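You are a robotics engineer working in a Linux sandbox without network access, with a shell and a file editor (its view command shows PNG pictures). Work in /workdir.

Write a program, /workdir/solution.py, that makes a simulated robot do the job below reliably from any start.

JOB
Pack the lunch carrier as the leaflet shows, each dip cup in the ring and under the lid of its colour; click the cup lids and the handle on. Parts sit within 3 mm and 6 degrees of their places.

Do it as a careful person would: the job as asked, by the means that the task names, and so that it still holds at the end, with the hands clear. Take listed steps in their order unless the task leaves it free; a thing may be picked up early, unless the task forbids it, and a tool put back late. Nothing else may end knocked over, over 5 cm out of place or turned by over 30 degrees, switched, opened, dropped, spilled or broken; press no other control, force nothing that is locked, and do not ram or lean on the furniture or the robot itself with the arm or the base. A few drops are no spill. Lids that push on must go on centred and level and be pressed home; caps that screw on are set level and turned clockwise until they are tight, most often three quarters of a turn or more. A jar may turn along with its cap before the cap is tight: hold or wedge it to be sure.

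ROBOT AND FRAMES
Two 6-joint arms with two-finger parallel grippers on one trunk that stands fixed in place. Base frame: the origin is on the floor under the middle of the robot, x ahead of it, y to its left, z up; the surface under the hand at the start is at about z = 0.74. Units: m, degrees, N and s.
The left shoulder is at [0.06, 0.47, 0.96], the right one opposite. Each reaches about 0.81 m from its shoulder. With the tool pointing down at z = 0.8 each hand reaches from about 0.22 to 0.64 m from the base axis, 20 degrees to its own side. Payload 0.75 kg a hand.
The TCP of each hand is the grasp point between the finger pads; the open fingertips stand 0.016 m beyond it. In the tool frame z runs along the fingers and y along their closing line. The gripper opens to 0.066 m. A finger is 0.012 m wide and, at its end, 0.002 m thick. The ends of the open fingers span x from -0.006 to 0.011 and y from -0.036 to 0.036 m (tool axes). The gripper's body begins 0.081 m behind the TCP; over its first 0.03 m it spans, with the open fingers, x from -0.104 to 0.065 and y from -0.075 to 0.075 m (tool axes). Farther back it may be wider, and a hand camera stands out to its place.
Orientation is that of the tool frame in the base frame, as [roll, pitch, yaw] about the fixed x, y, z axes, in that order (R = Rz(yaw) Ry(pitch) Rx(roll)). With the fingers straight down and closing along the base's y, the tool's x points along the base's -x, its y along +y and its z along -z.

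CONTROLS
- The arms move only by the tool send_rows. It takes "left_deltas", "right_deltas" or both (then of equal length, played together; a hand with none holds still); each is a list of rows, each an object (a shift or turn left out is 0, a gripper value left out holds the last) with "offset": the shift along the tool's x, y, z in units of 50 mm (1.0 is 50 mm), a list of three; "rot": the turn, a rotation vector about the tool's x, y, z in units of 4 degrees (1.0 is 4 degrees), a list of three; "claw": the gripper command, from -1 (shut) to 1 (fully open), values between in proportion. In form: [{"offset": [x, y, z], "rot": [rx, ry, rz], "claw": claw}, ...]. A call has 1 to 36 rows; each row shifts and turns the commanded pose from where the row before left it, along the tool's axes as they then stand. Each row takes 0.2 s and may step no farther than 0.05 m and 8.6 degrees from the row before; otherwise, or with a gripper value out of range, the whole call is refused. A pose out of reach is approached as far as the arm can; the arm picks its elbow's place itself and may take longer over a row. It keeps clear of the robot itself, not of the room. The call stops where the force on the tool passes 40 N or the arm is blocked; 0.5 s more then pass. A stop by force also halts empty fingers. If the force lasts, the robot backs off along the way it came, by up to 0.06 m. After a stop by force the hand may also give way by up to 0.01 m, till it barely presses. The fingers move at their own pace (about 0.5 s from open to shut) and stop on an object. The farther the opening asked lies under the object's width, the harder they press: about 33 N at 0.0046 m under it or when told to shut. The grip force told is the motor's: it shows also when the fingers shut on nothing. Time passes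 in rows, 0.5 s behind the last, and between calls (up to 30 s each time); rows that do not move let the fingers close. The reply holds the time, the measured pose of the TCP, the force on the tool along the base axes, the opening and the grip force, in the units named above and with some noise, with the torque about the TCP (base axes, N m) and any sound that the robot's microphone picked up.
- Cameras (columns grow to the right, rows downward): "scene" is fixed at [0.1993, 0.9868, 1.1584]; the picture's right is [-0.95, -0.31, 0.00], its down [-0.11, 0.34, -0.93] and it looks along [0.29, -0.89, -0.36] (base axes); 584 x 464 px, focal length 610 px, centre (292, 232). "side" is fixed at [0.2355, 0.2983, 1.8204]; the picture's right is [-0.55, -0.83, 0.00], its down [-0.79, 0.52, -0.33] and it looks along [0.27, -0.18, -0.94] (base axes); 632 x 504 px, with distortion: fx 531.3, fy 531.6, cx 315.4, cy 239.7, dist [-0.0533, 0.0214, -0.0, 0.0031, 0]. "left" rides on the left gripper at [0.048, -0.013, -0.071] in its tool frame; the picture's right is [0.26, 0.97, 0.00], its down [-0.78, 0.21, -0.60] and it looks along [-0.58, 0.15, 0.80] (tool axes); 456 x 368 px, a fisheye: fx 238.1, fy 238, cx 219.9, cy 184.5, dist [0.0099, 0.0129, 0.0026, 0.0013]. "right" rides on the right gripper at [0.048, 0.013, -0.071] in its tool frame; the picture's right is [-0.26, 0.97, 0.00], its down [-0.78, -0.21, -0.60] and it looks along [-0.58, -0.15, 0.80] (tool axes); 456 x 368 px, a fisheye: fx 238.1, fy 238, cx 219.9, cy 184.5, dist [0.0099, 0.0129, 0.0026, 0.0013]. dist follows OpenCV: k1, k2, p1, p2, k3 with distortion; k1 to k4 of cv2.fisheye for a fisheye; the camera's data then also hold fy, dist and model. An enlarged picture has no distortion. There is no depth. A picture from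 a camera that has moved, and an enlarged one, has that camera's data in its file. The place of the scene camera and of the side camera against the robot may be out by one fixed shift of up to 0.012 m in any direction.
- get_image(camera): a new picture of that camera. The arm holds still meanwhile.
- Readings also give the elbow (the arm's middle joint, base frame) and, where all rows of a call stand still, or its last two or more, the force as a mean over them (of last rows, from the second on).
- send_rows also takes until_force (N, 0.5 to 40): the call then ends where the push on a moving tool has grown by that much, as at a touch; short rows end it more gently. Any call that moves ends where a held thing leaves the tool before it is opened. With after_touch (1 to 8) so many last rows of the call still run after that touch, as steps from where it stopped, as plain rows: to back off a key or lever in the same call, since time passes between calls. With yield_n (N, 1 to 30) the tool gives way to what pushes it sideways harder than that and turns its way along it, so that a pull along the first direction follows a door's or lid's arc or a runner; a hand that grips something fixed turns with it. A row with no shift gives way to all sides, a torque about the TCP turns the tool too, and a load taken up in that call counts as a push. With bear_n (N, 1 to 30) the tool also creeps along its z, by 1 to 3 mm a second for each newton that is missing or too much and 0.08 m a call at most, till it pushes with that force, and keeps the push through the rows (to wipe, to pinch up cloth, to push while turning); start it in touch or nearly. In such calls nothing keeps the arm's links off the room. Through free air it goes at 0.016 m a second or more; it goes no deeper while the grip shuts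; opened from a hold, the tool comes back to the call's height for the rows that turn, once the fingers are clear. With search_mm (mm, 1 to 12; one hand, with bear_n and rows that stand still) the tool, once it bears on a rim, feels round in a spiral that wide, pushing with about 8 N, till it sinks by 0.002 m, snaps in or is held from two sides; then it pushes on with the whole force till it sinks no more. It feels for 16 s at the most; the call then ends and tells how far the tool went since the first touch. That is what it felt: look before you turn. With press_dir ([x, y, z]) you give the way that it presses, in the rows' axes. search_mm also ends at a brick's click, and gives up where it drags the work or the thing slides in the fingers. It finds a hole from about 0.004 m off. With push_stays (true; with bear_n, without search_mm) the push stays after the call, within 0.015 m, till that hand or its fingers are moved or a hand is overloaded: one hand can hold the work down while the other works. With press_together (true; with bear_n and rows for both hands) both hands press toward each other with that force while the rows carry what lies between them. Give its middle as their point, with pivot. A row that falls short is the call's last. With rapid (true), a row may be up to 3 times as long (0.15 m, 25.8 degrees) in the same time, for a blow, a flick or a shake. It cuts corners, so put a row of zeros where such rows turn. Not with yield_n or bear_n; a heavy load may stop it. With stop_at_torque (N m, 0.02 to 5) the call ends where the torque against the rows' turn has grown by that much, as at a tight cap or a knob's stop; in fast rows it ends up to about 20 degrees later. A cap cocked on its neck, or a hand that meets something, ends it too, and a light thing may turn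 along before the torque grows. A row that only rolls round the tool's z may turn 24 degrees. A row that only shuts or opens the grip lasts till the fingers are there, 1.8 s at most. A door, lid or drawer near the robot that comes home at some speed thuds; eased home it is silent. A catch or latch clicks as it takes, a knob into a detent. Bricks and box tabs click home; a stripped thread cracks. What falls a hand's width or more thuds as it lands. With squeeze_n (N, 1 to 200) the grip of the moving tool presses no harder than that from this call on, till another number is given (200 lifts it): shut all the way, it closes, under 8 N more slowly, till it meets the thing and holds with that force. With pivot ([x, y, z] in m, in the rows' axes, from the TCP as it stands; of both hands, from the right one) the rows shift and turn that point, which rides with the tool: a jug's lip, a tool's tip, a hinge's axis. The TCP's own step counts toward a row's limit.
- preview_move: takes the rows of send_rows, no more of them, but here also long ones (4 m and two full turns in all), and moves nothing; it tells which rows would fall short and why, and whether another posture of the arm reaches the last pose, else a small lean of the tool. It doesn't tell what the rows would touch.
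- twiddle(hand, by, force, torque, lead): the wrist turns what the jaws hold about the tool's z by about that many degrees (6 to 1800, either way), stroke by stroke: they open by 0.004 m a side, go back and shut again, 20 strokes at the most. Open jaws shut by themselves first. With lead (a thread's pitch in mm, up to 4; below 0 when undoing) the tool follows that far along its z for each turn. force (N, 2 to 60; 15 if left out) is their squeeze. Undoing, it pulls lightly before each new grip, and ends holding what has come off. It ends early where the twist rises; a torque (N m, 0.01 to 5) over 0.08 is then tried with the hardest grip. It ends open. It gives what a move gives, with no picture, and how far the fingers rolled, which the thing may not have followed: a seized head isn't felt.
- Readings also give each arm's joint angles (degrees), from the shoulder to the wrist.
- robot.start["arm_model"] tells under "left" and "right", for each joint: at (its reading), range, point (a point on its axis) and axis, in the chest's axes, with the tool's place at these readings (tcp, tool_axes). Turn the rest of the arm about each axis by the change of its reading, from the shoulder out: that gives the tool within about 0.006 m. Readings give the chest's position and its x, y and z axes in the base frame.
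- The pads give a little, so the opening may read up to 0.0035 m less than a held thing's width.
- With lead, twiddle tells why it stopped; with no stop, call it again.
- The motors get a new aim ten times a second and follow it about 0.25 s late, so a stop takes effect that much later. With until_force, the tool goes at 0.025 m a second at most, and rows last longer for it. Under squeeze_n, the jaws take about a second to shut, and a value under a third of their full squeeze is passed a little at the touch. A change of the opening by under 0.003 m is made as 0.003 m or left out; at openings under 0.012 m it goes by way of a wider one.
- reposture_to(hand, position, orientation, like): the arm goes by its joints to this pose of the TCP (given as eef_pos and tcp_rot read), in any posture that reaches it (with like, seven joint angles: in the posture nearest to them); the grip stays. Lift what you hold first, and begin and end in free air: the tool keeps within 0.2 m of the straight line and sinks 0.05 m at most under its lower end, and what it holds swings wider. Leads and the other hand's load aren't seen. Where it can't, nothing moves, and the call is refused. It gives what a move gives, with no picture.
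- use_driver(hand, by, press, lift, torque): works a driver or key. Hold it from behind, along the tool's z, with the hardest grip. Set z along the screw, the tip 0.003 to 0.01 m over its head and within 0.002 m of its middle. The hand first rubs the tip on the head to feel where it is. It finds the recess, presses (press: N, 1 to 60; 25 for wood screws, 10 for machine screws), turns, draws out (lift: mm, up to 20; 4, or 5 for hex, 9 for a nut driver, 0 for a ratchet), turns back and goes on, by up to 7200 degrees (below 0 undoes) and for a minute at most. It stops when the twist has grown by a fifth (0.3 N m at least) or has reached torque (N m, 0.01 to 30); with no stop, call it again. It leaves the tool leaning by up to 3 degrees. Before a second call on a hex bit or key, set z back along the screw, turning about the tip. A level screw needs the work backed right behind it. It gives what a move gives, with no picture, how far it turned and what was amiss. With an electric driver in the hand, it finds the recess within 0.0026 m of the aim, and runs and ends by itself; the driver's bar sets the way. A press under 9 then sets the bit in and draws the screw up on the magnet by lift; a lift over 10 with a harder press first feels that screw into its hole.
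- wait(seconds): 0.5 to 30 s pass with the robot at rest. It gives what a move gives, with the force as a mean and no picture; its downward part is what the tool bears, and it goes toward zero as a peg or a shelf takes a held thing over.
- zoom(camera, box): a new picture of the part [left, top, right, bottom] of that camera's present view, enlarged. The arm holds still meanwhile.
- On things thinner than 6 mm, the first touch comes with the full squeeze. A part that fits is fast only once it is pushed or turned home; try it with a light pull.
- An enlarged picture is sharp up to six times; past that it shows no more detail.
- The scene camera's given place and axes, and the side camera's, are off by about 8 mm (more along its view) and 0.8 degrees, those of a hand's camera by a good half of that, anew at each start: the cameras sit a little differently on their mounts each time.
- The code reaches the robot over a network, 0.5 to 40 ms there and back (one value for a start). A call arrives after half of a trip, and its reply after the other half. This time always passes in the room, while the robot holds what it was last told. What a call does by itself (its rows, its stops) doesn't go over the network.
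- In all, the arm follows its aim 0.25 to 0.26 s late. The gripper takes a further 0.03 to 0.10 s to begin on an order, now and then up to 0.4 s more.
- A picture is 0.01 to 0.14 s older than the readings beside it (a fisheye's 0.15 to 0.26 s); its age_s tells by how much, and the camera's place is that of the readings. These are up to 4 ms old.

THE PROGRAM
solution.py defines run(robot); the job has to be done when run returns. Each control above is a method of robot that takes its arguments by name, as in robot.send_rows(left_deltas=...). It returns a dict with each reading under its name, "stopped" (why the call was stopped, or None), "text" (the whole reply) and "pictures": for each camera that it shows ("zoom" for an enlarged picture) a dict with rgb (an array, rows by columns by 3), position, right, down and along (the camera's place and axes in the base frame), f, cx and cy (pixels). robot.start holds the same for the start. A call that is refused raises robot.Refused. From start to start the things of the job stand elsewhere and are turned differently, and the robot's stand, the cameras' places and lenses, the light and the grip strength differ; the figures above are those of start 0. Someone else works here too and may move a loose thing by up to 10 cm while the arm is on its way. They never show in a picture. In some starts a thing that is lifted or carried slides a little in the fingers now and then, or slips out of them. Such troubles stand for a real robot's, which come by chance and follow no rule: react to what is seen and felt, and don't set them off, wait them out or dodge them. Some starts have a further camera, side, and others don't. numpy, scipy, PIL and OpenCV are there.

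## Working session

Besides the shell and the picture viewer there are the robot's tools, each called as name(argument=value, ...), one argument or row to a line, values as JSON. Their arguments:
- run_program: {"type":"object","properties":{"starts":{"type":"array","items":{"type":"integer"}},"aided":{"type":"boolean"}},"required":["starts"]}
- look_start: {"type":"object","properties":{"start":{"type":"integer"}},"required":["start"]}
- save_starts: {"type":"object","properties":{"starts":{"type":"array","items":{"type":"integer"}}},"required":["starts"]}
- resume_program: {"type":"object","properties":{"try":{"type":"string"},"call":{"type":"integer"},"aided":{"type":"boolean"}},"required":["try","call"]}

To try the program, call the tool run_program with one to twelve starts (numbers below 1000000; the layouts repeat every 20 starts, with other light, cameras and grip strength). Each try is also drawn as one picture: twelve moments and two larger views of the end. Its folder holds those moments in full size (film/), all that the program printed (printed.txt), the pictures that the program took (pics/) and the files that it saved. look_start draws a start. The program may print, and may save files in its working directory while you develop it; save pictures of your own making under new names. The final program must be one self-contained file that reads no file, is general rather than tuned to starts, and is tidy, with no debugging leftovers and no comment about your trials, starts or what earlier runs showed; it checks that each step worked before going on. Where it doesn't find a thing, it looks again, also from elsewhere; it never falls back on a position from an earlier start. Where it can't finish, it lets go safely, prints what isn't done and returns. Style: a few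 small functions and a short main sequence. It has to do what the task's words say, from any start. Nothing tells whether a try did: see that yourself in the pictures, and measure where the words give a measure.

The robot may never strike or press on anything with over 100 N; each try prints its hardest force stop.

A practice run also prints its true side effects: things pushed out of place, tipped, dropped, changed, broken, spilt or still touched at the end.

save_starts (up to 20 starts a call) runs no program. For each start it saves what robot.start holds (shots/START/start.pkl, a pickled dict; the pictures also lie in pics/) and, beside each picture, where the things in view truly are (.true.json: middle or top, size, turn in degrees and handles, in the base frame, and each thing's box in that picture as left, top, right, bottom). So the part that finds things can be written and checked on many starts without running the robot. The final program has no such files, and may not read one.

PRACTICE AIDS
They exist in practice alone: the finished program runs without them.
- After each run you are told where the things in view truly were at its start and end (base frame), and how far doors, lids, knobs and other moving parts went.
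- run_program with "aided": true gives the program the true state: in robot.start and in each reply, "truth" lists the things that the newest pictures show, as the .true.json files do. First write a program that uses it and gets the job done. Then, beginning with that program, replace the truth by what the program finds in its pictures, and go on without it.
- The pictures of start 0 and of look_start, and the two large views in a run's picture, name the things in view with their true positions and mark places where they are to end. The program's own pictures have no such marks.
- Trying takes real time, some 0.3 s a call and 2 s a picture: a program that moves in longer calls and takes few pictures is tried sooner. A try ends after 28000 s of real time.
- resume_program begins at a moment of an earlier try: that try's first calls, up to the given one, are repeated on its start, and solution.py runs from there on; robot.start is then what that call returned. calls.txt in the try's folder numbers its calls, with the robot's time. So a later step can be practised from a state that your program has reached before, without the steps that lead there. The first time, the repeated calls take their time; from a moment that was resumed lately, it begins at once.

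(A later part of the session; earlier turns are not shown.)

```bash
cd /workdir/dev; wc -l *.py; cat a_geom.py b_shapes.py
```

```text
    82 a_geom.py
   169 b_shapes.py
    62 base0.py
   155 c_view.py
     7 chk.py
   217 d_arm.py
    23 e1.py
    35 e2.py
    21 e3.py
    45 e4.py
    10 e5.py
   192 e_world.py
     4 ed.py
    99 f_plan.py
    82 fit0.py
   347 g_steps.py
    16 lay.py
     7 load.py
   493 p1_core.py
    84 shapes0.py
    15 t_bias.py
    23 t_cal.py
    14 t_cal2.py
    12 t_fr.py
    10 t_fr2.py
    21 t_hop.py
    22 t_log.py
     6 t_pl2.py
    21 t_pl3.py
    43 t_plan.py
    13 t_q.py
    11 t_res.py
    18 t_set.py
    22 t_stiff.py
    28 t_survey.py
    43 t_watch.py
    11 t_z.py
    22 tl.py
    19 view0.py
    26 x_bench.py
    24 x_cap.py
    24 x_prev.py
     3 x_pull.py
    17 x_stair.py
    25 x_sync.py
   112 z_dbg.py
  2755 total
"""Pack the lunch carrier.

Every part is found by fitting its outline to the edges in the hand cameras' pictures. It is then
picked up, brought into line over its place while a camera watches both, lowered, and checked.
"""
from contextlib import suppress
from dataclasses import dataclass
from functools import partial
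from itertools import product

import cv2
import numpy as np
from numpy.linalg import inv, norm
from scipy.spatial import cKDTree
from scipy.spatial.transform import Rotation

TABLE, TRAY = 0.74, 0.744                   # heights of the table top and of a tray's floor
POST, POST_TOP = 0.076, 0.168               # a post's distance from the frame's middle; its height
BASE, TIN_HEIGHT, RIM = 0.006, 0.05, 0.0626
TIN_FLOOR, RING, RING_CIRCLE = 0.007, 0.0074, 0.0337
EAR, PITCH, BAR = 0.0334, 0.045, 0.0522    # heights: a tin's ears, a stacked tin, the handle's bar
SEATS = {'blue tin': 0.007, 'red tin': 0.052, 'yellow tin': 0.097, 'lid': 0.142, 'handle': 0.153}
CAP_SEAT = 0.021
TIP = np.array([0.0034, 0, 0.016])          # between the fingertips, in the tool frame
OPEN = 0.066
UP = np.array([0, 0, 1.0])
DOWN = np.diag([-1.0, 1, -1, 1])            # tool pointing down, closing along y


class Failed(Exception):
    """A step did not work."""


class Lost(Failed):
    """The carrier is not seen where it stood."""


# ---------------------------------------------------------------- geometry

def shift(x=0.0, y=0.0, z=0.0):
    T = np.eye(4)
    T[:3, 3] = x, y, z
    return T


def turn(x=0.0, y=0.0, z=0.0):
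    """The pose turned by a rotation vector in degrees."""
    T = np.eye(4)
    T[:3, :3] = cv2.Rodrigues(np.radians([x, y, z]))[0]
    return T


def angles(T):
    """The rotation vector of a pose, in degrees."""
    return Rotation.from_matrix(T[:3, :3]).as_rotvec(degrees=True)


def turn_about(point, vector):
    return shift(*point) @ turn(*vector) @ shift(*-np.asarray(point))


def apply(T, points):
    return np.asarray(points) @ T[:3, :3].T + T[:3, 3]


def unit(v):
    return v / (norm(v, axis=-1, keepdims=True) + 1e-12)


def heading(v):
    return np.degrees(np.arctan2(v[1], v[0]))


def wrap(angle, period=360):
    return (angle + period / 2) % period - period / 2


def lean(T):
    """The rotation vector, in degrees, that would stand a pose upright."""
    return np.degrees(np.cross(T[:3, 2], UP))


# ---------------------------------------------------------------- outlines
# An outline takes the eye's place in the part's frame and gives the edges seen from there, as
# pieces (points, directions along the edge, directions out of the part, kind of contrast).

def circle(radius, z, count, x=0.0):
    a = (np.arange(count) + 0.5) * 2 * np.pi / count
    out = np.c_[np.cos(a), np.sin(a), 0 * a]
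    return out * radius + [x, 0, z], np.cross(UP, out), out


def segment(a, b, count, out):
    a, b = np.array(a, float), np.array(b, float)
    points = a + np.outer((np.arange(count) + 1) / (count + 1), b - a)
    return points, np.tile(unit(b - a), (count, 1)), np.tile(out, (count, 1))


def tube(points, along, radius, eye, kind):
    out = unit(np.cross(along, points - eye))
    return [(points + s * radius * out, along, s * out, kind) for s in (-1, 1)]


def cylinder(a, b, radius, eye, kind, count, ends=(0, 1), inner=False):
    """A cylinder's silhouette; with inner, also the edge between its side and its visible end."""
    a, b = np.array(a, float), np.array(b, float)
    axis = unit(b - a)
    side = eye - a - (eye - a) @ axis * axis
    front, across, limb = unit(side), np.cross(axis, unit(side)), radius / max(radius, norm(side))
    pieces = []
    for s in (-1, 1) if limb < 0.8 else ():
        out = front * limb + s * across * np.sqrt(1 - limb ** 2)
        steps = max(2, int(count * norm(b - a) / (2 * np.pi * max(radius, 0.008))))
        pieces.append((*segment(a + radius * out, b + radius * out, steps, out), kind))
    ring = circle(1, 0, count)[0]
    out, facing = ring[:, :2] @ [front, across], ring[:, 0] > limb
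    for middle, up in [((a, -axis), (b, axis))[i] for i in ends]:
        capped = (eye - middle) @ up > 0
        for seen, contrast in (facing != capped, kind), (facing & capped & inner, 'any'):
            pieces.append((middle + radius * out[seen], np.cross(axis, out[seen]), out[seen] + up, contrast))
    return pieces


def only(pieces, test):
    masks = [test(piece[0]) for piece in pieces]
    return [(p[m], along[m], out[m], kind) for (p, along, out, kind), m in zip(pieces, masks)]


def clear_of(eye, radius, low, high, solid=True):
    """A test for points not hidden from the eye by an upright cylinder, or by its wall alone."""
    def test(points):
        ray = points[:, None] + unit(eye - points)[:, None] * np.linspace(0.001, 0.16, 80)[:, None]
        r = np.hypot(ray[..., 0], ray[..., 1])
        return ~((r < radius) & (solid | (r > radius - 0.005)) & (ray[..., 2] > low) & (ray[..., 2] < high)).any(1)
    return test


def placed(outline, T, eye):
    """An outline as seen in another frame, in which its part has the pose T."""
    R = T[:3, :3].T
    return [(apply(T, p), along @ R, out @ R, kind) for p, along, out, kind in outline(apply(inv(T), eye))]


def finger_edges(gap, side, back=0.03):
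    """A finger's outer and inner edge, each from its tip to so far back."""
    tips = np.array([[0.0083, 0.0019, 0.016], [-0.0015, 0, 0.016]])
    slopes = np.array([[0.204, 0.436, -1], [-0.347, 0.097, -1]])
    return (np.stack([tips, tips + back * slopes], 1) + [0, gap / 2, 0]) * [1, side, 1]


def fingers_outline(eye):
    pieces = []
    for s in -1, 1:
        outer, inner = finger_edges(OPEN, s)
        pieces += [(*segment(*outer, 20, (1, 0.3 * s, 0)), 'dark'), (*segment(*inner, 20, (-1, -s, 0)), 'dark'),
                   (*segment(outer[0] - [0, 0.0019 * s, 0], inner[0], 8, (0, -s, 1)), 'dark')]
    return pieces


def tray_outline(eye):
    corners = [(-0.17, -0.155), (0.17, -0.155), (0.17, 0.155), (-0.17, 0.155)]
    return [(*segment((*a, 0.013), (*b, 0.013), 24, (*np.add(a, b), 0)), 'pale')
            for a, b in zip(corners, corners[1:] + corners[:1])]


def posts_outline(eye):
    pieces = []
    for x in -POST, POST:
        pieces += cylinder((x, 0, BASE), (x, 0, POST_TOP - 0.002), 0.003, eye, 'any', 14, ends=())
        pieces.append((*circle(0.0015, POST_TOP, 8, x), 'any'))
    return pieces


def disc_outline(eye):
    return [(*circle(0.0655, BASE, 90), 'pale')]


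def frame_outline(eye):
    pieces = only(disc_outline(eye), lambda p: abs(p[:, 1]) > 0.012)
    for s in -1, 1:
        corners = np.array([(0.066, -0.01, BASE), (0.085, -0.01, BASE), (0.085, 0.01, BASE), (0.066, 0.01, BASE)])
        corners[:, 0] *= s
        pieces += [(*segment(a, b, 6, np.cross(b - a, UP)), 'any') for a, b in zip(corners, corners[1:])]
    return pieces + posts_outline(eye)


def rim_outline(eye):
    return tube(*circle(RIM, 0.0486, 100)[:2], 0.0015, eye, 'dark')


def ears_outline(eye):
    pieces = []
    for x in -POST, POST:
        pieces += cylinder((x, 0, EAR), (x, 0, 0.0424), 0.00925, eye, 'any', 24, inner=True)
        pieces.append((*circle(0.006, 0.0424, 16, x), 'any'))
    return pieces


def tin_outline(colour, eye):
    wall = cylinder((0, 0, 0.0045), (0, 0, 0.046), 0.0636, eye, colour, 60, ends=(0,))
    return rim_outline(eye) + only(ears_outline(eye), clear_of(eye, 0.064, 0, TIN_HEIGHT)) + wall


def ring_outline(colour, eye):
    points, along, out = circle(0.01796, 0.0064, 48)
    foot = only([(*circle(0.0206, 0, 48), colour)], lambda p: p @ eye > 0.0103 * norm(eye[:2]) + 0.0004)
    return [(*circle(0.0206, RING, 48), colour), (points, along, -out, colour)] + foot


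def cup_outline(colour, eye):
    return cylinder((0, 0, 0.0008), (0, 0, 0.026), 0.01685, eye, colour, 60)


def cup_top_outline(colour, eye):
    return only(cup_outline(colour, eye), lambda p: p[:, 2] > 0.012) + only([(*circle(0.0165, 0.027, 60), 'any')], lambda p: p @ (eye * [1, 1, 0]) > 0)


def cap_outline(colour, eye):
    top = cylinder((0, 0, 0), (0, 0, 0.0105), 0.0188, eye, colour, 60, ends=(1,), inner=True)[-2:]
    return top + cylinder((0, 0, 0.0003), (0, 0, 0.009), 0.0197, eye, colour, 60, ends=(0,))


def lid_outline(eye):
    return (cylinder((0, 0, 0.005), (0, 0, 0.0075), 0.064, eye, 'blue', 100)
            + cylinder((0, 0, 0.0215), (0, 0, 0.0294), 0.0119, eye, 'dark', 30))


def stack_outline(packed, eye):
    """The frame with these tins, and perhaps the lid, packed into it."""
    if not packed:
        return frame_outline(eye)
    top = SEATS[packed[:3][-1]] + PITCH
    pieces = only(posts_outline(eye), lambda p: (p[:, 2] > top) | ((top - p[:, 2]) % PITCH > 0.02))
    for name in packed[:-1]:
        pieces += placed(ears_outline, shift(z=SEATS[name]), eye)
    return only(pieces, clear_of(eye, 0.064, 0, top + 0.005)) + placed(PARTS[packed[-1]].outline, shift(z=SEATS[packed[-1]]), eye)


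def handle_outline(eye):
    pieces = cylinder((-0.0361, 0, BAR), (0.0361, 0, BAR), 0.00894, eye, 'wood', 36)
    bend, radius = np.linspace(0, np.pi / 2, 7), 0.01585
    wire = np.r_[np.linspace((0.04, 0, BAR), (0.057, 0, BAR), 6),
                 np.c_[POST - radius * (1 - np.sin(bend)), 0 * bend, BAR - radius * (1 - np.cos(bend))],
                 np.linspace((POST, 0, 0.033), (POST, 0, 0.026), 3)]
    for s in -1, 1:
        points = wire * [s, 1, 1]
        pieces += tube(points, unit(np.gradient(points, axis=0)), 0.003, eye, 'any')
        pieces += cylinder((s * POST, 0, 0), (s * POST, 0, 0.02135), 0.00894, eye, 'any', 24, inner=True)
    return pieces
```

```bash
cd /workdir/dev; cat c_view.py
```

```text
# ---------------------------------------------------------------- pictures

# Hue, its tolerance, and the chroma of a clear patch, in the plane of log(R / G) and log(G / B).
PAINTS = {'red': (3, 15, 0.45), 'wood': (24, 20, 0.45), 'yellow': (76, 17, 0.68), 'green': (140, 40, 0.12),
          'blue': (240, 30, 0.3), 'pale': (235, 180, 0)}


class View:
    """A picture with its camera's pose, to which outlines are fitted."""

    def __init__(self, picture, pose):
        self.picture, self.pose = picture, pose
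        colour = np.log(cv2.GaussianBlur(np.float32(picture['rgb']), (0, 0), 0.8) + 30)
        chroma = colour[..., 0] - colour[..., 1] + 1j * (colour[..., 1] - colour[..., 2])
        self.free = np.ones(chroma.shape, np.uint8)
        self.layers, self.paint = {'any': colour, 'dark': -1.7 * colour.max(2)}, {}
        for kind, (hue, tolerance, _) in PAINTS.items():
            turned = chroma * np.exp(-1j * np.radians(hue))
            self.layers[kind] = np.float32(2.5 * turned.real)
            self.paint[kind] = np.float32(abs(turned) * (abs(np.angle(turned, deg=True)) <= tolerance))

    def project(self, points):
        p, local = self.picture, (np.asarray(points) - self.pose[:3, 3]) @ self.pose[:3, :3]
        scale = 1 / np.maximum(local[..., 2], 1e-3)
        if p.get('model') == 'fisheye':
            r = np.hypot(local[..., 0], local[..., 1]) + 1e-12
            angle = np.arctan2(r, local[..., 2])
            scale = angle * np.polyval([*p['dist'][::-1], 1], angle ** 2) / r
        return local[..., :2] * scale[..., None] * [p['f'], p.get('fy', p['f'])] + [p['cx'] - 0.5, p['cy'] - 0.5]

    def hide(self, points):
        """Leave out the part of the picture that these points span."""
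        hull = cv2.convexHull(np.int32(np.clip(self.project(points), -9000, 9000)))
        cv2.fillConvexPoly(self.free, hull, 0)
        cv2.polylines(self.free, [hull], True, 0, 7)

    @staticmethod
    def sample(image, pixels):
        """An image at an array (rows, columns, 2) of pixels, always with an axis for channels."""
        pixels = np.float32(np.clip(pixels, -9000, 9000))
        mode = cv2.BORDER_CONSTANT if image.dtype == np.uint8 else cv2.BORDER_REPLICATE
        return cv2.remap(image, pixels, None, cv2.INTER_LINEAR, borderMode=mode).reshape(*pixels.shape[:2], -1)

    def sees(self, points):
        return self.sample(self.free, self.project(points)[None])[0, :, 0] > 0

    def trace(self, outline, T):
        """For each kind of contrast: the outline's points, their pixels and their outward normals."""
        pieces = placed(outline, T, self.pose[:3, 3])
        for kind in dict.fromkeys(piece[3] for piece in pieces if len(piece[0])):
            points, along, out = (np.concatenate([p[i] for p in pieces if p[3] == kind]) for i in range(3))
            pixels = self.project(points)
            normals = unit(self.project(points + 1e-4 * along) - pixels)[:, ::-1] * [1, -1]
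            normals *= np.sign(((self.project(points + 1e-4 * unit(out)) - pixels) * normals).sum(1))[:, None]
            yield kind, points, pixels, normals

    def patches(self, colour, z):
        """The middles of the patches of a paint, taken to lie at this height over the table."""
        grid = np.stack(np.meshgrid(np.arange(0.2, 0.8, 0.002), np.arange(-0.6, 0.8, 0.002), z), -1)[:, :, 0]
        mask = self.sample(self.free * (self.paint[colour] > PAINTS[colour][2]), self.project(grid))
        _, _, stats, middles = cv2.connectedComponentsWithStats(mask)
        return [grid[round(row), round(column)] for (column, row), area in zip(middles[1:], stats[1:, 4]) if area > 25]

    def painted(self, points, colour, chroma=0.08):
        """The share of these points at which the picture has the hue of a paint."""
        return np.mean(self.sample(self.paint[colour] * self.free, self.project(points)[None]) > chroma)

    def across(self, point):
        """Two directions across the view at a point, and the size of a pixel there."""
        ways = np.linalg.svd([point - self.pose[:3, 3]])[2][1:]
        return ways, 1e-3 / norm(self.project(point + 1e-3 * ways) - self.project(point), axis=1).mean()

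    def search(self, outline, poses, span, fineness=14, level=False):
        """Of these poses, each moved by up to span across the view or level, the one best on edges."""
        across, pixel = self.across(poses[0][:3, 3])
        blur = max(1.2, span / pixel / fineness)
        steps = np.linspace(-span, span, 2 * int(span / (1.3 * blur * pixel) + 0.5) + 1)
        moves = np.stack(np.meshgrid(steps, steps), -1).reshape(-1, 2) @ (np.eye(2, 3) if level else across)
        slopes, best = {}, (-1, poses[0])
        for T in poses:
            score, count = 0, 0
            for kind, points, _, normals in self.trace(outline, T):
                if kind not in slopes:
                    soft = cv2.GaussianBlur(self.layers[kind], (0, 0), blur)
                    slopes[kind] = [cv2.Sobel(soft, cv2.CV_32F, *d, scale=blur / 8) for d in ((1, 0), (0, 1))]
                at = self.project(points + moves[:, None])
                gx, gy = (self.sample(g, at) for g in slopes[kind])
                slope = gx * normals[:, :1] + gy * normals[:, 1:]
                slope = (slope ** 2).sum(2) if kind == 'any' else np.minimum(slope[..., 0], 0) ** 2
                skew = ((gx * normals[:, 1:] - gy * normals[:, :1]) ** 2).sum(2)
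                free = self.sample(self.free, at)[..., 0] > 0
                score = score + np.where(free, slope / (slope + 0.04 ** 2 + 6 * skew), 0.2).sum(1)
                count += len(points)
            if score.max() / count > best[0]:
                best = score.max() / count, shift(*moves[score.argmax()]) @ T
        return best[1], blur, best[0]

    def edges(self, kind, pixels, normals, reach):
        """Along each normal: where edges lie, how clear they are, and whether the point is in view."""
        steps = np.arange(-reach, reach + 1.0)
        line = pixels[:, None] + normals[:, None] * steps[:, None]
        a, b, c = (self.sample(self.layers[kind], line + k * normals[:, None, ::-1] * [1, -1]) for k in (-1.5, 0, 1.5))
        slope = np.gradient(a + b + c, axis=1) / 3
        slope = norm(slope, axis=2) if kind == 'any' else -slope[..., 0]
        before, here, after = slope[:, :-2], slope[:, 1:-1], slope[:, 2:]
        free = self.sample(self.free, line)[..., 0] > 0
        skew = 0.8 * norm(c - a, axis=2)[:, 1:-1]
        weight = (here > np.maximum(before, 0)) * (here >= after) * here ** 2 / (here ** 2 + 0.05 ** 2 + skew ** 2)
        offset = steps[1:-1] + np.clip(0.5 * (before - after) / np.minimum(before - 2 * here + after, -1e-9), -0.5, 0.5)
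        return offset, weight * free[:, 1:-1], free[:, reach]

    def fit(self, outline, T, blur, slack):
        """Draw the outline on to the nearest edges, ever more finely.

        slack: how far the pose may be out (m along the axes, degrees about them).
        Gives the pose, the share of the outline in view that lies on edges, and the covariance.
        """
        first, prior = T, 1 / np.r_[slack[:3], np.radians(slack[3:])] ** 2
        finest = max(0.7, 0.00025 / self.across(T[:3, 3])[1])
        for width in [*np.geomspace(max(2 * blur, finest), finest, 9), finest]:
            traced = list(self.trace(outline, T))
            points, pixels, normals = (np.concatenate([t[i] for t in traced]) for i in (1, 2, 3))
            found = [self.edges(kind, px, n, int(3 * width + 3)) for kind, _, px, n in traced]
            offset, weight, seen = map(np.concatenate, zip(*found))
            G = np.stack([((self.project(points + 1e-5 * e) - pixels) * normals).sum(1) / 1e-5 for e in np.eye(3)], 1)
            J, step = np.c_[G, np.cross(points - T[:3, 3], G)], np.zeros(6)
            gone = np.r_[T[:3, 3] - first[:3, 3], np.radians(angles(T @ inv(first)))]
            for _ in range(4):
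                pull = weight * np.exp(-0.5 * ((offset - (J @ step)[:, None]) / width) ** 2)
                match = pull.sum(1) / (pull.sum(1) + 0.15)
                target = (pull * offset).sum(1) / (pull.sum(1) + 1e-12)
                weighted = J.T * match / (2 * width) ** 2
                covariance = inv(weighted @ J + np.diag(prior))
                step = covariance @ (weighted @ target - prior * gone)
            T = shift(*step[:3]) @ turn_about(T[:3, 3], np.degrees(step[3:])) @ T
        return T, (match * seen).sum() / max(seen.sum(), 0.4 * len(seen)), covariance

    def locate(self, outline, poses, span, tilt=4.0):
        """Search and fit. A fit may stick at a wrong lean, so a middling one is tried from the leans around it."""
        T, blur, _ = self.search(outline, poses, span)
        slack = 0.015, 0.015, 0.015, tilt, tilt, 5
        best = self.fit(outline, T, blur + 0.5, slack)
        while 0.3 < best[1] < 0.73:
            leaning = [turn_about(best[0][:3, 3], tilt / 2 * turn(z=a)[:3, 0]) @ best[0] for a in range(0, 360, 45)]
            other = max((self.fit(outline, T, 1.5, slack) for T in leaning), key=lambda fit: fit[1])
            if other[1] < best[1] + 0.02:
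                break
            best = other
        return best

    def refine(self, outline, T, slack):
        """Correct a pose that is nearly known, from as much of the outline as is in view."""
        return self.fit(outline, T, slack / self.across(T[:3, 3])[1] / 2, (slack, slack, slack, 0.5, 0.5, 1))
```

```bash
cd /workdir/dev; cat d_arm.py e_world.py
```

```text
# ---------------------------------------------------------------- arms

UPPER, FORE, HAND = 0.3058, 0.3, 0.2
CRUISE = 1.02
WRIST_TO_TOOL = turn(y=-90) @ DOWN


def eased(steps):
    """Shares of a way from 0 to 1, with a gentle start and end and no step over 1 / steps."""
    share = np.linspace(0, 1, int(1.3 * steps) + 2)
    return share - 0.3 * np.sin(2 * np.pi * share) / (2 * np.pi)


def camera_pose(picture):
    T = shift(*picture['position'])
    T[:3, :3] = Rotation.from_matrix(np.transpose([picture[k] for k in ('right', 'down', 'along')])).as_matrix()
    return T


class Arm:
    """One arm. It learns how its tool truly leans and by how many degrees each joint trails its command."""

    def __init__(self, robot, side):
        self.robot, self.side = robot, side
        self.shoulder = np.array(robot.start['arm_model'][side]['point'][1]) + robot.start['chest position']
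        self.clicks, self.bias = 0, 0
        self.take(robot.start)
        self.wide = View(robot.start['pictures'][side], np.eye(4))
        self.camera = self.told_camera = inv(self.read) @ camera_pose(self.wide.picture)
        self.camera[:3, 3] = 0.0481, np.copysign(0.0128, self.camera[1, 3]), -0.071
        self.bias = (self.read - camera_pose(self.wide.picture) @ inv(self.camera))[:3, 3]     # of readings against pictures
        self.take(robot.start)
        self.command = None                 # the pose last commanded, when it is known
        self.offsets, self.doubt = np.zeros(7), np.diag([2, 2, 2, 1.5, 2, 0.5, 0.5]) ** 2
        self.sag, self.friction = np.array([[0, 1.25, -0.6, 0, 0.35, 0], [0.15, 0.95, 0.5, 0.15, 0.25, 0.2]])
        self.finger_fit = 0.7
        self.load = self.held = None        # the name of the part in the fingers; its pose in the tool frame

    def take(self, reply):
        self.read = shift(*np.subtract(reply[self.side + '_eef_pos'], self.bias))
        self.read[:3, :3] = Rotation.from_euler('xyz', reply[self.side + '_tcp_rot'], degrees=True).as_matrix()
        self.gap, self.force = reply[self.side + '_finger_gap'], np.array(reply[self.side + '_wrist_force'])
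        self.reply = reply
        self.clicks += sum(reply['text'].count(word) for word in ('snap', 'click'))

    def wrist(self, T):
        return T[:3, 3] - HAND * T[:3, 2] - self.shoulder

    def joints(self, T):
        """The joint angles for a pose, in degrees: waist, shoulder, elbow and the wrist's three."""
        w = self.wrist(T)
        d = np.clip(norm(w), 0.05, UPPER + FORE - 1e-6)
        lift = np.degrees(np.arcsin(w[2] / norm(w)) + np.arccos((UPPER ** 2 + d ** 2 - FORE ** 2) / (2 * UPPER * d)))
        bend = np.degrees(np.arccos((d ** 2 - UPPER ** 2 - FORE ** 2) / (2 * UPPER * FORE)))
        M = inv(turn(z=heading(w)) @ turn(y=bend - lift)) @ T @ inv(WRIST_TO_TOOL)
        pitch = np.degrees(np.arccos(np.clip(M[0, 0], -1, 1)))
        return np.array([heading(w), lift, bend, heading((-M[2, 0], M[1, 0])), pitch, heading((M[0, 2], M[0, 1]))])

    def forward(self, q):
        return (shift(*self.shoulder) @ turn(z=q[0]) @ turn(y=-q[1]) @ shift(UPPER) @ turn(y=q[2]) @ shift(FORE)
                @ turn(x=q[3]) @ turn(y=q[4]) @ shift(HAND) @ turn(x=q[5]) @ WRIST_TO_TOOL)

    def reaches(self, T, stretch=0.594):
        T = self.as_read(T)
        q = self.joints(T)
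        return 0.2 < norm(self.wrist(T)) < stretch and q[1] > 12 and abs(q[3]) < 150 and 15 < q[4] < 122 and abs(q[5]) < 165

    def drawn_in(self, T, stretch):
        """The pose, moved towards the shoulder as far as needed to keep it within this stretch."""
        w = self.wrist(T)
        excess = max(0, norm(w[:2]) - np.sqrt(stretch ** 2 - w[2] ** 2))
        return shift(*-excess * unit(w[:2])) @ T

    def error_axes(self, T):
        """The axes about which the offsets of the joints and of the camera's mount turn the tool."""
        q = self.joints(T)
        forearm = turn(z=q[0]) @ turn(y=q[2] - q[1])
        return np.c_[UP, forearm[:3, 1], forearm[:3, 0], (forearm @ turn(x=q[3]))[:3, 1], T[:3, 2], T[:3, :2]]

    def as_read(self, T):
        return turn_about(T[:3, 3], -self.error_axes(T) @ self.offsets) @ T

    @property
    def pose(self):
        """Where the tool is thought to be."""
        return turn_about(self.read[:3, 3], self.error_axes(self.read) @ self.offsets) @ self.read

    def learn(self, T, covariance, square=False):
        """Improve the offsets from a thing seen at T that stands upright, or also square to the robot.

        Gives the pose of the thing, corrected.
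        """
        axes, n = self.error_axes(self.read), 3 if square else 2
        misses = (lean(T) - heading(T[:, 0]) * UP)[:n]
        noise = np.degrees(1) ** 2 * covariance[3:3 + n, 3:3 + n] + 0.3 ** 2 * np.eye(n)
        self.doubt = self.doubt + 0.15 ** 2 * np.eye(7)
        gain = self.doubt @ axes[:n].T @ inv(axes[:n] @ self.doubt @ axes[:n].T + noise)
        self.offsets = self.offsets + gain @ misses
        self.doubt = self.doubt - gain @ axes[:n] @ self.doubt
        return turn_about(self.read[:3, 3], axes @ gain @ misses) @ T

    def anchor(self):
        """Command the arm outright to stay where it is, so that the steps which follow start from a known pose."""
        self.command = self.forward(self.joints(self.read) + self.sag)
        with suppress(self.robot.Refused):
            self.take(self.robot.reposture_to(
                hand=self.side, position=self.command[:3, 3].tolist(), like=self.reply[self.side + '_joint angles'],
                orientation=Rotation.from_matrix(self.command[:3, :3]).as_euler('xyz', degrees=True).tolist()))

    def send(self, poses):
        """Command a series of poses, with more between them where a step is too long for one row."""
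        rows = []
        for T in poses:
            step, self.command = inv(self.command) @ T, T
            count = int(max(norm(step[:3, 3]) / 0.048, norm(angles(step)) / 8.4)) + 1
            for k in range(count):
                offset = step[:3, 3] @ turn(*angles(step) * k / count)[:3, :3]
                rows.append({'offset': (offset / count / 0.05).tolist(), 'rot': (angles(step) / count / 4).tolist()})
        for first in range(0, len(rows), 36):
            self.take(self.robot.send_rows(**{self.side + '_deltas': rows[first:first + 36]}))
            if self.reply['stopped'] or 'out of reach' in self.reply['text']:
                self.command = None
                raise Failed(f"the {self.side} arm stopped: {self.reply['stopped'] or 'out of reach'}")

    def straight(self, goal, spin, stride):
        """The joint angles along the straight way to a pose, turning about the vertical by spin."""
        start = self.read
        way, rest = goal[:3, 3] - start[:3, 3], angles(inv(turn(z=spin) @ start) @ goal)
        poses = [shift(*s * way) @ turn_about(start[:3, 3], s * spin * UP) @ start @ turn(*s * rest)
                 for s in eased(max(norm(way) / stride, (abs(spin) + norm(rest)) / 7))]
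        return np.array([self.joints(self.drawn_in(T, 0.597)) for T in poses])

    def path(self, goal, stride):
        """The joint angles on the way to a pose: straight if the wrist can follow, or else joint by joint."""
        spin = wrap(2 * heading(Rotation.from_matrix((goal @ inv(self.read))[:3, :3]).as_quat()[:1:-1]))
        ways = [self.straight(goal, s, stride) for s in (spin, spin - np.copysign(360, spin))]
        first, change = ways[0][0], ways[0][-1] - ways[0][0]
        ways = [q for q in ways if q[:, 4].max() < 124 and abs(q[:, [3, 5]]).max() < 175 and abs(np.diff(q, axis=0)).max() < 20]
        return min(ways, key=len, default=first + np.outer(eased(abs(change).max() / 4), change))

    def move(self, T, stride=0.04, adapt=True):
        """Go straight to a pose, each joint commanded as far beyond it as it will trail.

        adapt: take what is missing at the end as sag; not for moves that may end on something.
        """
        if self.command is None:
            self.anchor()
        path = self.path(self.as_read(T), stride)
        poses, side = [], np.zeros(6)
        for q, change in zip(path[1:], np.diff(path, axis=0)):
            side = np.where(abs(change) > 0.04, np.sign(change), side)
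            poses.append(self.forward(q + self.sag + side * self.friction))
        self.send(poses + [poses[-1]])
        miss = adapt * np.clip(wrap(path[-1] - self.joints(self.read)), -0.8, 0.8)
        self.sag, self.friction = self.sag + 0.4 * miss, np.maximum(0.05, self.friction + 0.2 * side * miss)

    def above(self, T):
        """A pose over this one, at a height that clears everything."""
        return self.drawn_in(shift(z=max(0, CRUISE - T[2, 3])) @ T, 0.575)

    def travel(self, T):
        """Go up, across and down to a pose."""
        for end in self.pose, T:
            if end[2, 3] < CRUISE - 0.02:
                self.move(self.above(end))
        self.move(T)

    def park(self):
        T = shift(0.3, np.copysign(0.38, self.shoulder[1]), 1.05) @ DOWN
        if norm(self.read[:3, 3] - T[:3, 3]) > 0.02:
            self.travel(T)

    def stir(self, angle):
        """Circle twice from the wrist, so that a part which bears on a rim slips into place."""
        wrist = self.wrist(self.command) + self.shoulder
        self.send([turn_about(wrist, turn(z=36 * k)[:3, 0] * angle * min(1, k / 4, (28 - k) / 4)) @ self.command
                   for k in range(1, 29)])

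    def grip(self, gap, **options):
        """Set the fingers. A stop by force halts them and shifts the command, so they are then set once more."""
        for _ in range(2):
            self.take(self.robot.send_rows(**{self.side + '_deltas': [{'claw': float(min(1, 2 * gap / OPEN - 1))}]}, **options))
            if not self.reply['stopped']:
                break
            self.command = None

    def look(self, points=None, margin=0.0):
        """A picture by the hand's camera: the whole one, or enlarged about these points."""
        if points is None:
            picture = self.robot.get_image(camera=self.side)['pictures'][self.side]
        else:
            local = apply(inv(self.pose @ self.camera), points)
            pixels, size = self.wide.project(local), self.wide.free.shape[::-1]
            border = margin * self.wide.picture['f'] / norm(local, axis=1).mean()
            low = np.clip(pixels.min(0) - border, 0, np.subtract(size, 60))
            high = np.clip(pixels.max(0) + border, low + 60, size)
            picture = self.robot.zoom(camera=self.side, box=[int(k) for k in (*low, *high)])['pictures']['zoom']
        self.read = camera_pose(picture) @ inv(self.told_camera)
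        view = View(picture, self.pose @ self.camera)
        self.hide_fingers(view)
        return view

    def hide_fingers(self, view):
        for s in -1, 1:
            edges = np.concatenate([finger_edges(self.gap, s, back) for back in (0.02, 0.04, 0.07)]).reshape(-1, 3)
            view.hide(apply(self.pose, np.r_[edges, [[-0.03, s * (self.gap / 2 + 0.035), -0.05]]]))

    def find_fingers(self):
        """Correct the camera's place on the hand by where it sees the open fingers."""
        view = self.look(apply(self.pose, [[0.02, -0.06, -0.014], [-0.03, 0.06, -0.014], [0.025, 0, 0.016]]))
        view.pose, view.free[:] = self.told_camera, 1
        towards = unit(TIP - self.told_camera[:3, 3])
        guesses = [shift(*d * towards) for d in np.arange(-0.016, 0.017, 0.002)]
        T, blur, _ = view.search(fingers_outline, guesses, 0.012)
        T, quality, _ = view.fit(fingers_outline, T, blur, (0.01, 0.01, 0.01, 0.3, 0.3, 0.3))
        if quality > self.finger_fit:
            self.finger_fit, self.camera = quality, inv(T) @ self.told_camera


# ---------------------------------------------------------------- the parts

def pinch(point, yaw=0, tilt=0):
    """The tool with its fingertips at a point, leaning towards its camera's side by tilt."""
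    return shift(*point) @ turn(z=yaw) @ turn(y=-tilt) @ DOWN @ shift(*-TIP)


@dataclass
class Part:
    outline: callable
    radius: float = 0.0
    colour: str = None
    paint: tuple = (0, 0)           # radius and height of a circle on which the colour shows
    key: callable = None            # a round piece of the outline, for a quick search
    grasps: list = None             # poses of the tool in the part's frame
    width: float = 0.0              # between the fingers
    squeeze: float = 200
    symmetry: int = 15              # a turn by so many degrees leaves it the same
    distance: float = 0.15          # of the camera, for a close look
    top: callable = None            # what shows of it in its place, if not all
    least: float = 0.62             # share of its outline that has to lie on edges at a close look


COLOURS = 'red', 'yellow', 'green'
LYING = shift(z=0.0095) @ turn(x=90) @ shift(z=-BAR)            # the handle on its side
TILTS = 0, 12, 24, 36
POST_GRASPS = [pinch((POST, 0, 0.128), side + a, tilt) for side in (90, -90) for a in (0, -30, 30) for tilt in TILTS]
RIM_GRASPS = [turn(z=a) @ pinch((0, 0.063, 0.033), side, tilt)
              for a in (0, -20, 20, -40, 40) for side in (0, 180) for tilt in TILTS]
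BAR_GRASPS = [turn_about(BAR * UP, (roll, 0, 0)) @ pinch((0, 0, 0.046), side, tilt)
              for roll in range(-90, 91, 15) for side in (0, 180) for tilt in (0, -15, 15)]
PARTS = {
    'frame': Part(frame_outline, 0.07, None, (0, 0.06), disc_outline, POST_GRASPS, 0.006, 200, 180, 0.27),
    'lid': Part(lid_outline, 0.064, 'blue', (0.045, 0.01), None, [pinch(0.02 * UP, 0, tilt) for tilt in (*TILTS, 45)],
                0.024, distance=0.2),
    'handle': Part(handle_outline, 0.085, 'wood', (0.003, BAR), None, BAR_GRASPS, 0.018, 200, 180, 0.22, least=0.48),
}
for c in 'blue', 'red', 'yellow':
    PARTS[c + ' tin'] = Part(partial(tin_outline, c), 0.07, c, (0.0636, 0.025), rim_outline, RIM_GRASPS, 0.003, 200, 180, 0.23)
for c in COLOURS:
    PARTS[c + ' cup'] = Part(partial(cup_outline, c), 0.017, c, (0.0168, 0.018), None,
                             [pinch(0.014 * UP, 0, tilt) for tilt in TILTS[1:]], 0.0337, 10, top=partial(cup_top_outline, c))
    PARTS[c + ' cap'] = Part(partial(cap_outline, c), 0.02, c, (0.01, 0.0105), None,
                             [pinch(0.002 * UP, 0, tilt) for tilt in TILTS], 0.039, 20, least=0.47)
LOOSE = list(PARTS)
PARTS.update({side + ' tray': Part(tray_outline) for side in ('left', 'right')})
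PARTS.update({c + ' ring': Part(partial(ring_outline, c), 0.021, c, (0.0193, RING)) for c in COLOURS})


def outline_points(outline, T, eye=UP * 9):
    return np.concatenate([piece[0] for piece in placed(outline, T, eye)])


def turned(name, T):
    """The poses that a part at T may equally be said to have."""
    return [T @ turn(z=a) for a in range(0, 360, PARTS[name].symmetry)]


def stood(T):
    """The pose made upright, about a point a little above its foot."""
    return turn_about(apply(T, 0.025 * UP), lean(T)) @ T


def askew(name, T):
    """Whether a tin or the frame rests on something with one side, as on a tray's rim."""
    return PARTS[name].key is not None and norm(lean(T)) > 4


# ---------------------------------------------------------------- finding the parts

LOOKOUTS = {'left': [(0.34, 0.26), (0.46, 0.3), (0.56, 0.36), (0.36, 0.08), (0.34, 0.52), (0.48, 0.56), (0.48, 0.16)],
            'right': [(0.34, -0.1), (0.46, -0.15), (0.55, -0.25), (0.32, -0.3), (0.44, -0.36), (0.28, 0.02)]}


def guesses(view, name, floor):
    """The poses at which a part may rest at this height in a wide picture, the likeliest first."""
    part, found = PARTS[name], []
    if part.colour and not part.key:
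        rests, yaws = ([np.eye(4), LYING, turn(z=180) @ LYING], range(0, 180, 6)) if name == 'handle' else ([np.eye(4)], [0])
        for rest in rests:
            for x, y, _ in view.patches(part.colour, floor + apply(rest, part.paint[1] * UP)[2]):
                poses = [shift(x, y, floor) @ turn(z=a) @ rest for a in yaws]
                found.append(view.search(part.outline, poses, 0.008 if name == 'handle' else 0.016, level=True))
    else:
        spots = np.array([(x, y, floor) for x in np.arange(0.28, 0.7, 0.1) for y in np.arange(-0.4, 0.7, 0.1)])
        for spot in spots[view.sees(spots)]:
            T, _, score = view.search(part.key or part.outline, [shift(*spot)], 0.06, 25 if part.key else 10, True)
            if score > 0.3:
                poses = [T @ turn(z=a) for a in (range(0, 180, 5) if part.key else range(-8, 9, 2))]
                found.append(view.search(part.outline, poses, 0.003 if part.key else 0.02, 4, True))
    distinct = []
    for T, _, score in sorted(found, key=lambda f: -f[2]):
        if score > 0.3 and all(norm(T[:2, 3] - other[:2, 3]) > 0.02 for other in distinct):
            distinct.append(T)
    return distinct


def has_colour(view, name, T):
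    part = PARTS[name]
    if not part.colour:
        return True
    points = apply(T, circle(*part.paint, 60)[0])
    return view.painted(points[np.argsort(norm(points - view.pose[:3, 3], axis=1))[:12]], part.colour) > 0.55


def examine(arm, name, T, span, identify=False):
    """Look closely at a resting part expected within span of T. Gives its pose, or None."""
    part = PARTS[name]
    view = arm.look(outline_points(part.outline, T), span + 0.004)
    seen, quality, covariance = view.locate(part.outline, [T], span)
    shown = view.sees(outline_points(part.outline, seen, view.pose[:3, 3])).mean()
    if quality < part.least or shown < 0.6 or abs(seen[2, 3] - T[2, 3]) > 0.015:
        return None
    if identify and not has_colour(view, name, seen):
        return None
    if name == 'handle' or askew(name, seen):
        return seen
    return stood(arm.learn(seen, covariance, 'tray' in name) if part.key or 'tray' in name else seen)


class Bench:
    """The two arms; where the parts were last seen, where they were taken from, and how they sit in the frame."""

    def __init__(self, robot):
        self.left, self.right = self.arms = Arm(robot, 'left'), Arm(robot, 'right')
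        self.places, self.homes, self.stack = {}, {}, {}

    def other(self, arm):
        return self.right if arm is self.left else self.left

    def restack(self, F):
        """Note a new pose of the frame, and with it of all that is packed."""
        self.places.update({name: F @ T for name, T in self.stack.items()})

    def taken(self, T):
        """Whether a known part already stands at this place."""
        return any(norm(T[:2, 3] - place[:2, 3]) < 0.8 * PARTS[name].radius
                   for name, place in self.places.items() if name != 'handle')

    def scan(self, arm, names):
        """Look for these parts from where the arm is."""
        if arm.finger_fit < 0.8:
            arm.find_fingers()
        wide = arm.look()
        if len(self.stack) > 1 and 'frame' in self.places:
            wide.hide(np.concatenate([outline_points(PARTS[name].outline, self.places[name]) for name in self.stack]))
        for name in names:
            wide.pose = arm.pose @ arm.camera
            floor = TABLE + self.stack[name][2, 3] if name in self.stack else TRAY if PARTS[name].colour else TABLE
            likely = lambda T: (T[1, 3] > 0.1) == name.startswith('left') if 'tray' in name else not self.taken(T)
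            for T in [*filter(likely, guesses(wide, name, floor))][:3]:
                seen = examine(arm, name, T, 0.006, identify=True)
                if seen is not None:
                    ray, rise = seen[:3, 3] - wide.pose[:3, 3], 0 if askew(name, seen) else (T - seen)[2, 3]
                    self.places[name] = shift(*ray * rise / ray[2]) @ seen      # brought to rest along the line of sight
                    break

    def find(self, arm, names):
        """Look for these parts from one place after another, till all are found."""
        self.other(arm).park()
        for x, y in LOOKOUTS[arm.side]:
            missing = [name for name in names if name not in self.places]
            if missing or arm.finger_fit < 0.8:
                arm.travel(shift(x, y, 1.05) @ DOWN)
                self.scan(arm, missing)

    def survey(self):
        """Find all the parts; each arm begins with its tray, which tells it how its camera leans."""
        left = ['frame', 'blue tin', 'red tin', 'red cap'] + [c + ' cup' for c in COLOURS]
        for arm, names in (self.left, left), (self.right, [name for name in LOOSE if name not in left]):
            self.find(arm, [arm.side + ' tray'])
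            self.find(arm, names)

    def locate(self, name):
        for arm in self.arms[::-1] if name in self.homes and self.homes[name][1, 3] < 0 else self.arms:
            if name not in self.places:
                self.find(arm, [name])
        if name not in self.places:
            raise Failed(f'the {name} was not found')
        return self.places[name]

    def find_carrier(self):
        """Look for the carrier anew, by the topmost of its large parts."""
        top = [name for name in self.stack if name == 'frame' or name in SEATS][-1]
        old = {name: self.places.pop(name) for name in self.stack}
        try:
            T = min(turned(top, self.locate(top)), key=lambda T: norm(angles(T @ inv(old[top]))))
        finally:
            self.places.update(old)
        self.restack(T @ inv(self.stack[top]))
```

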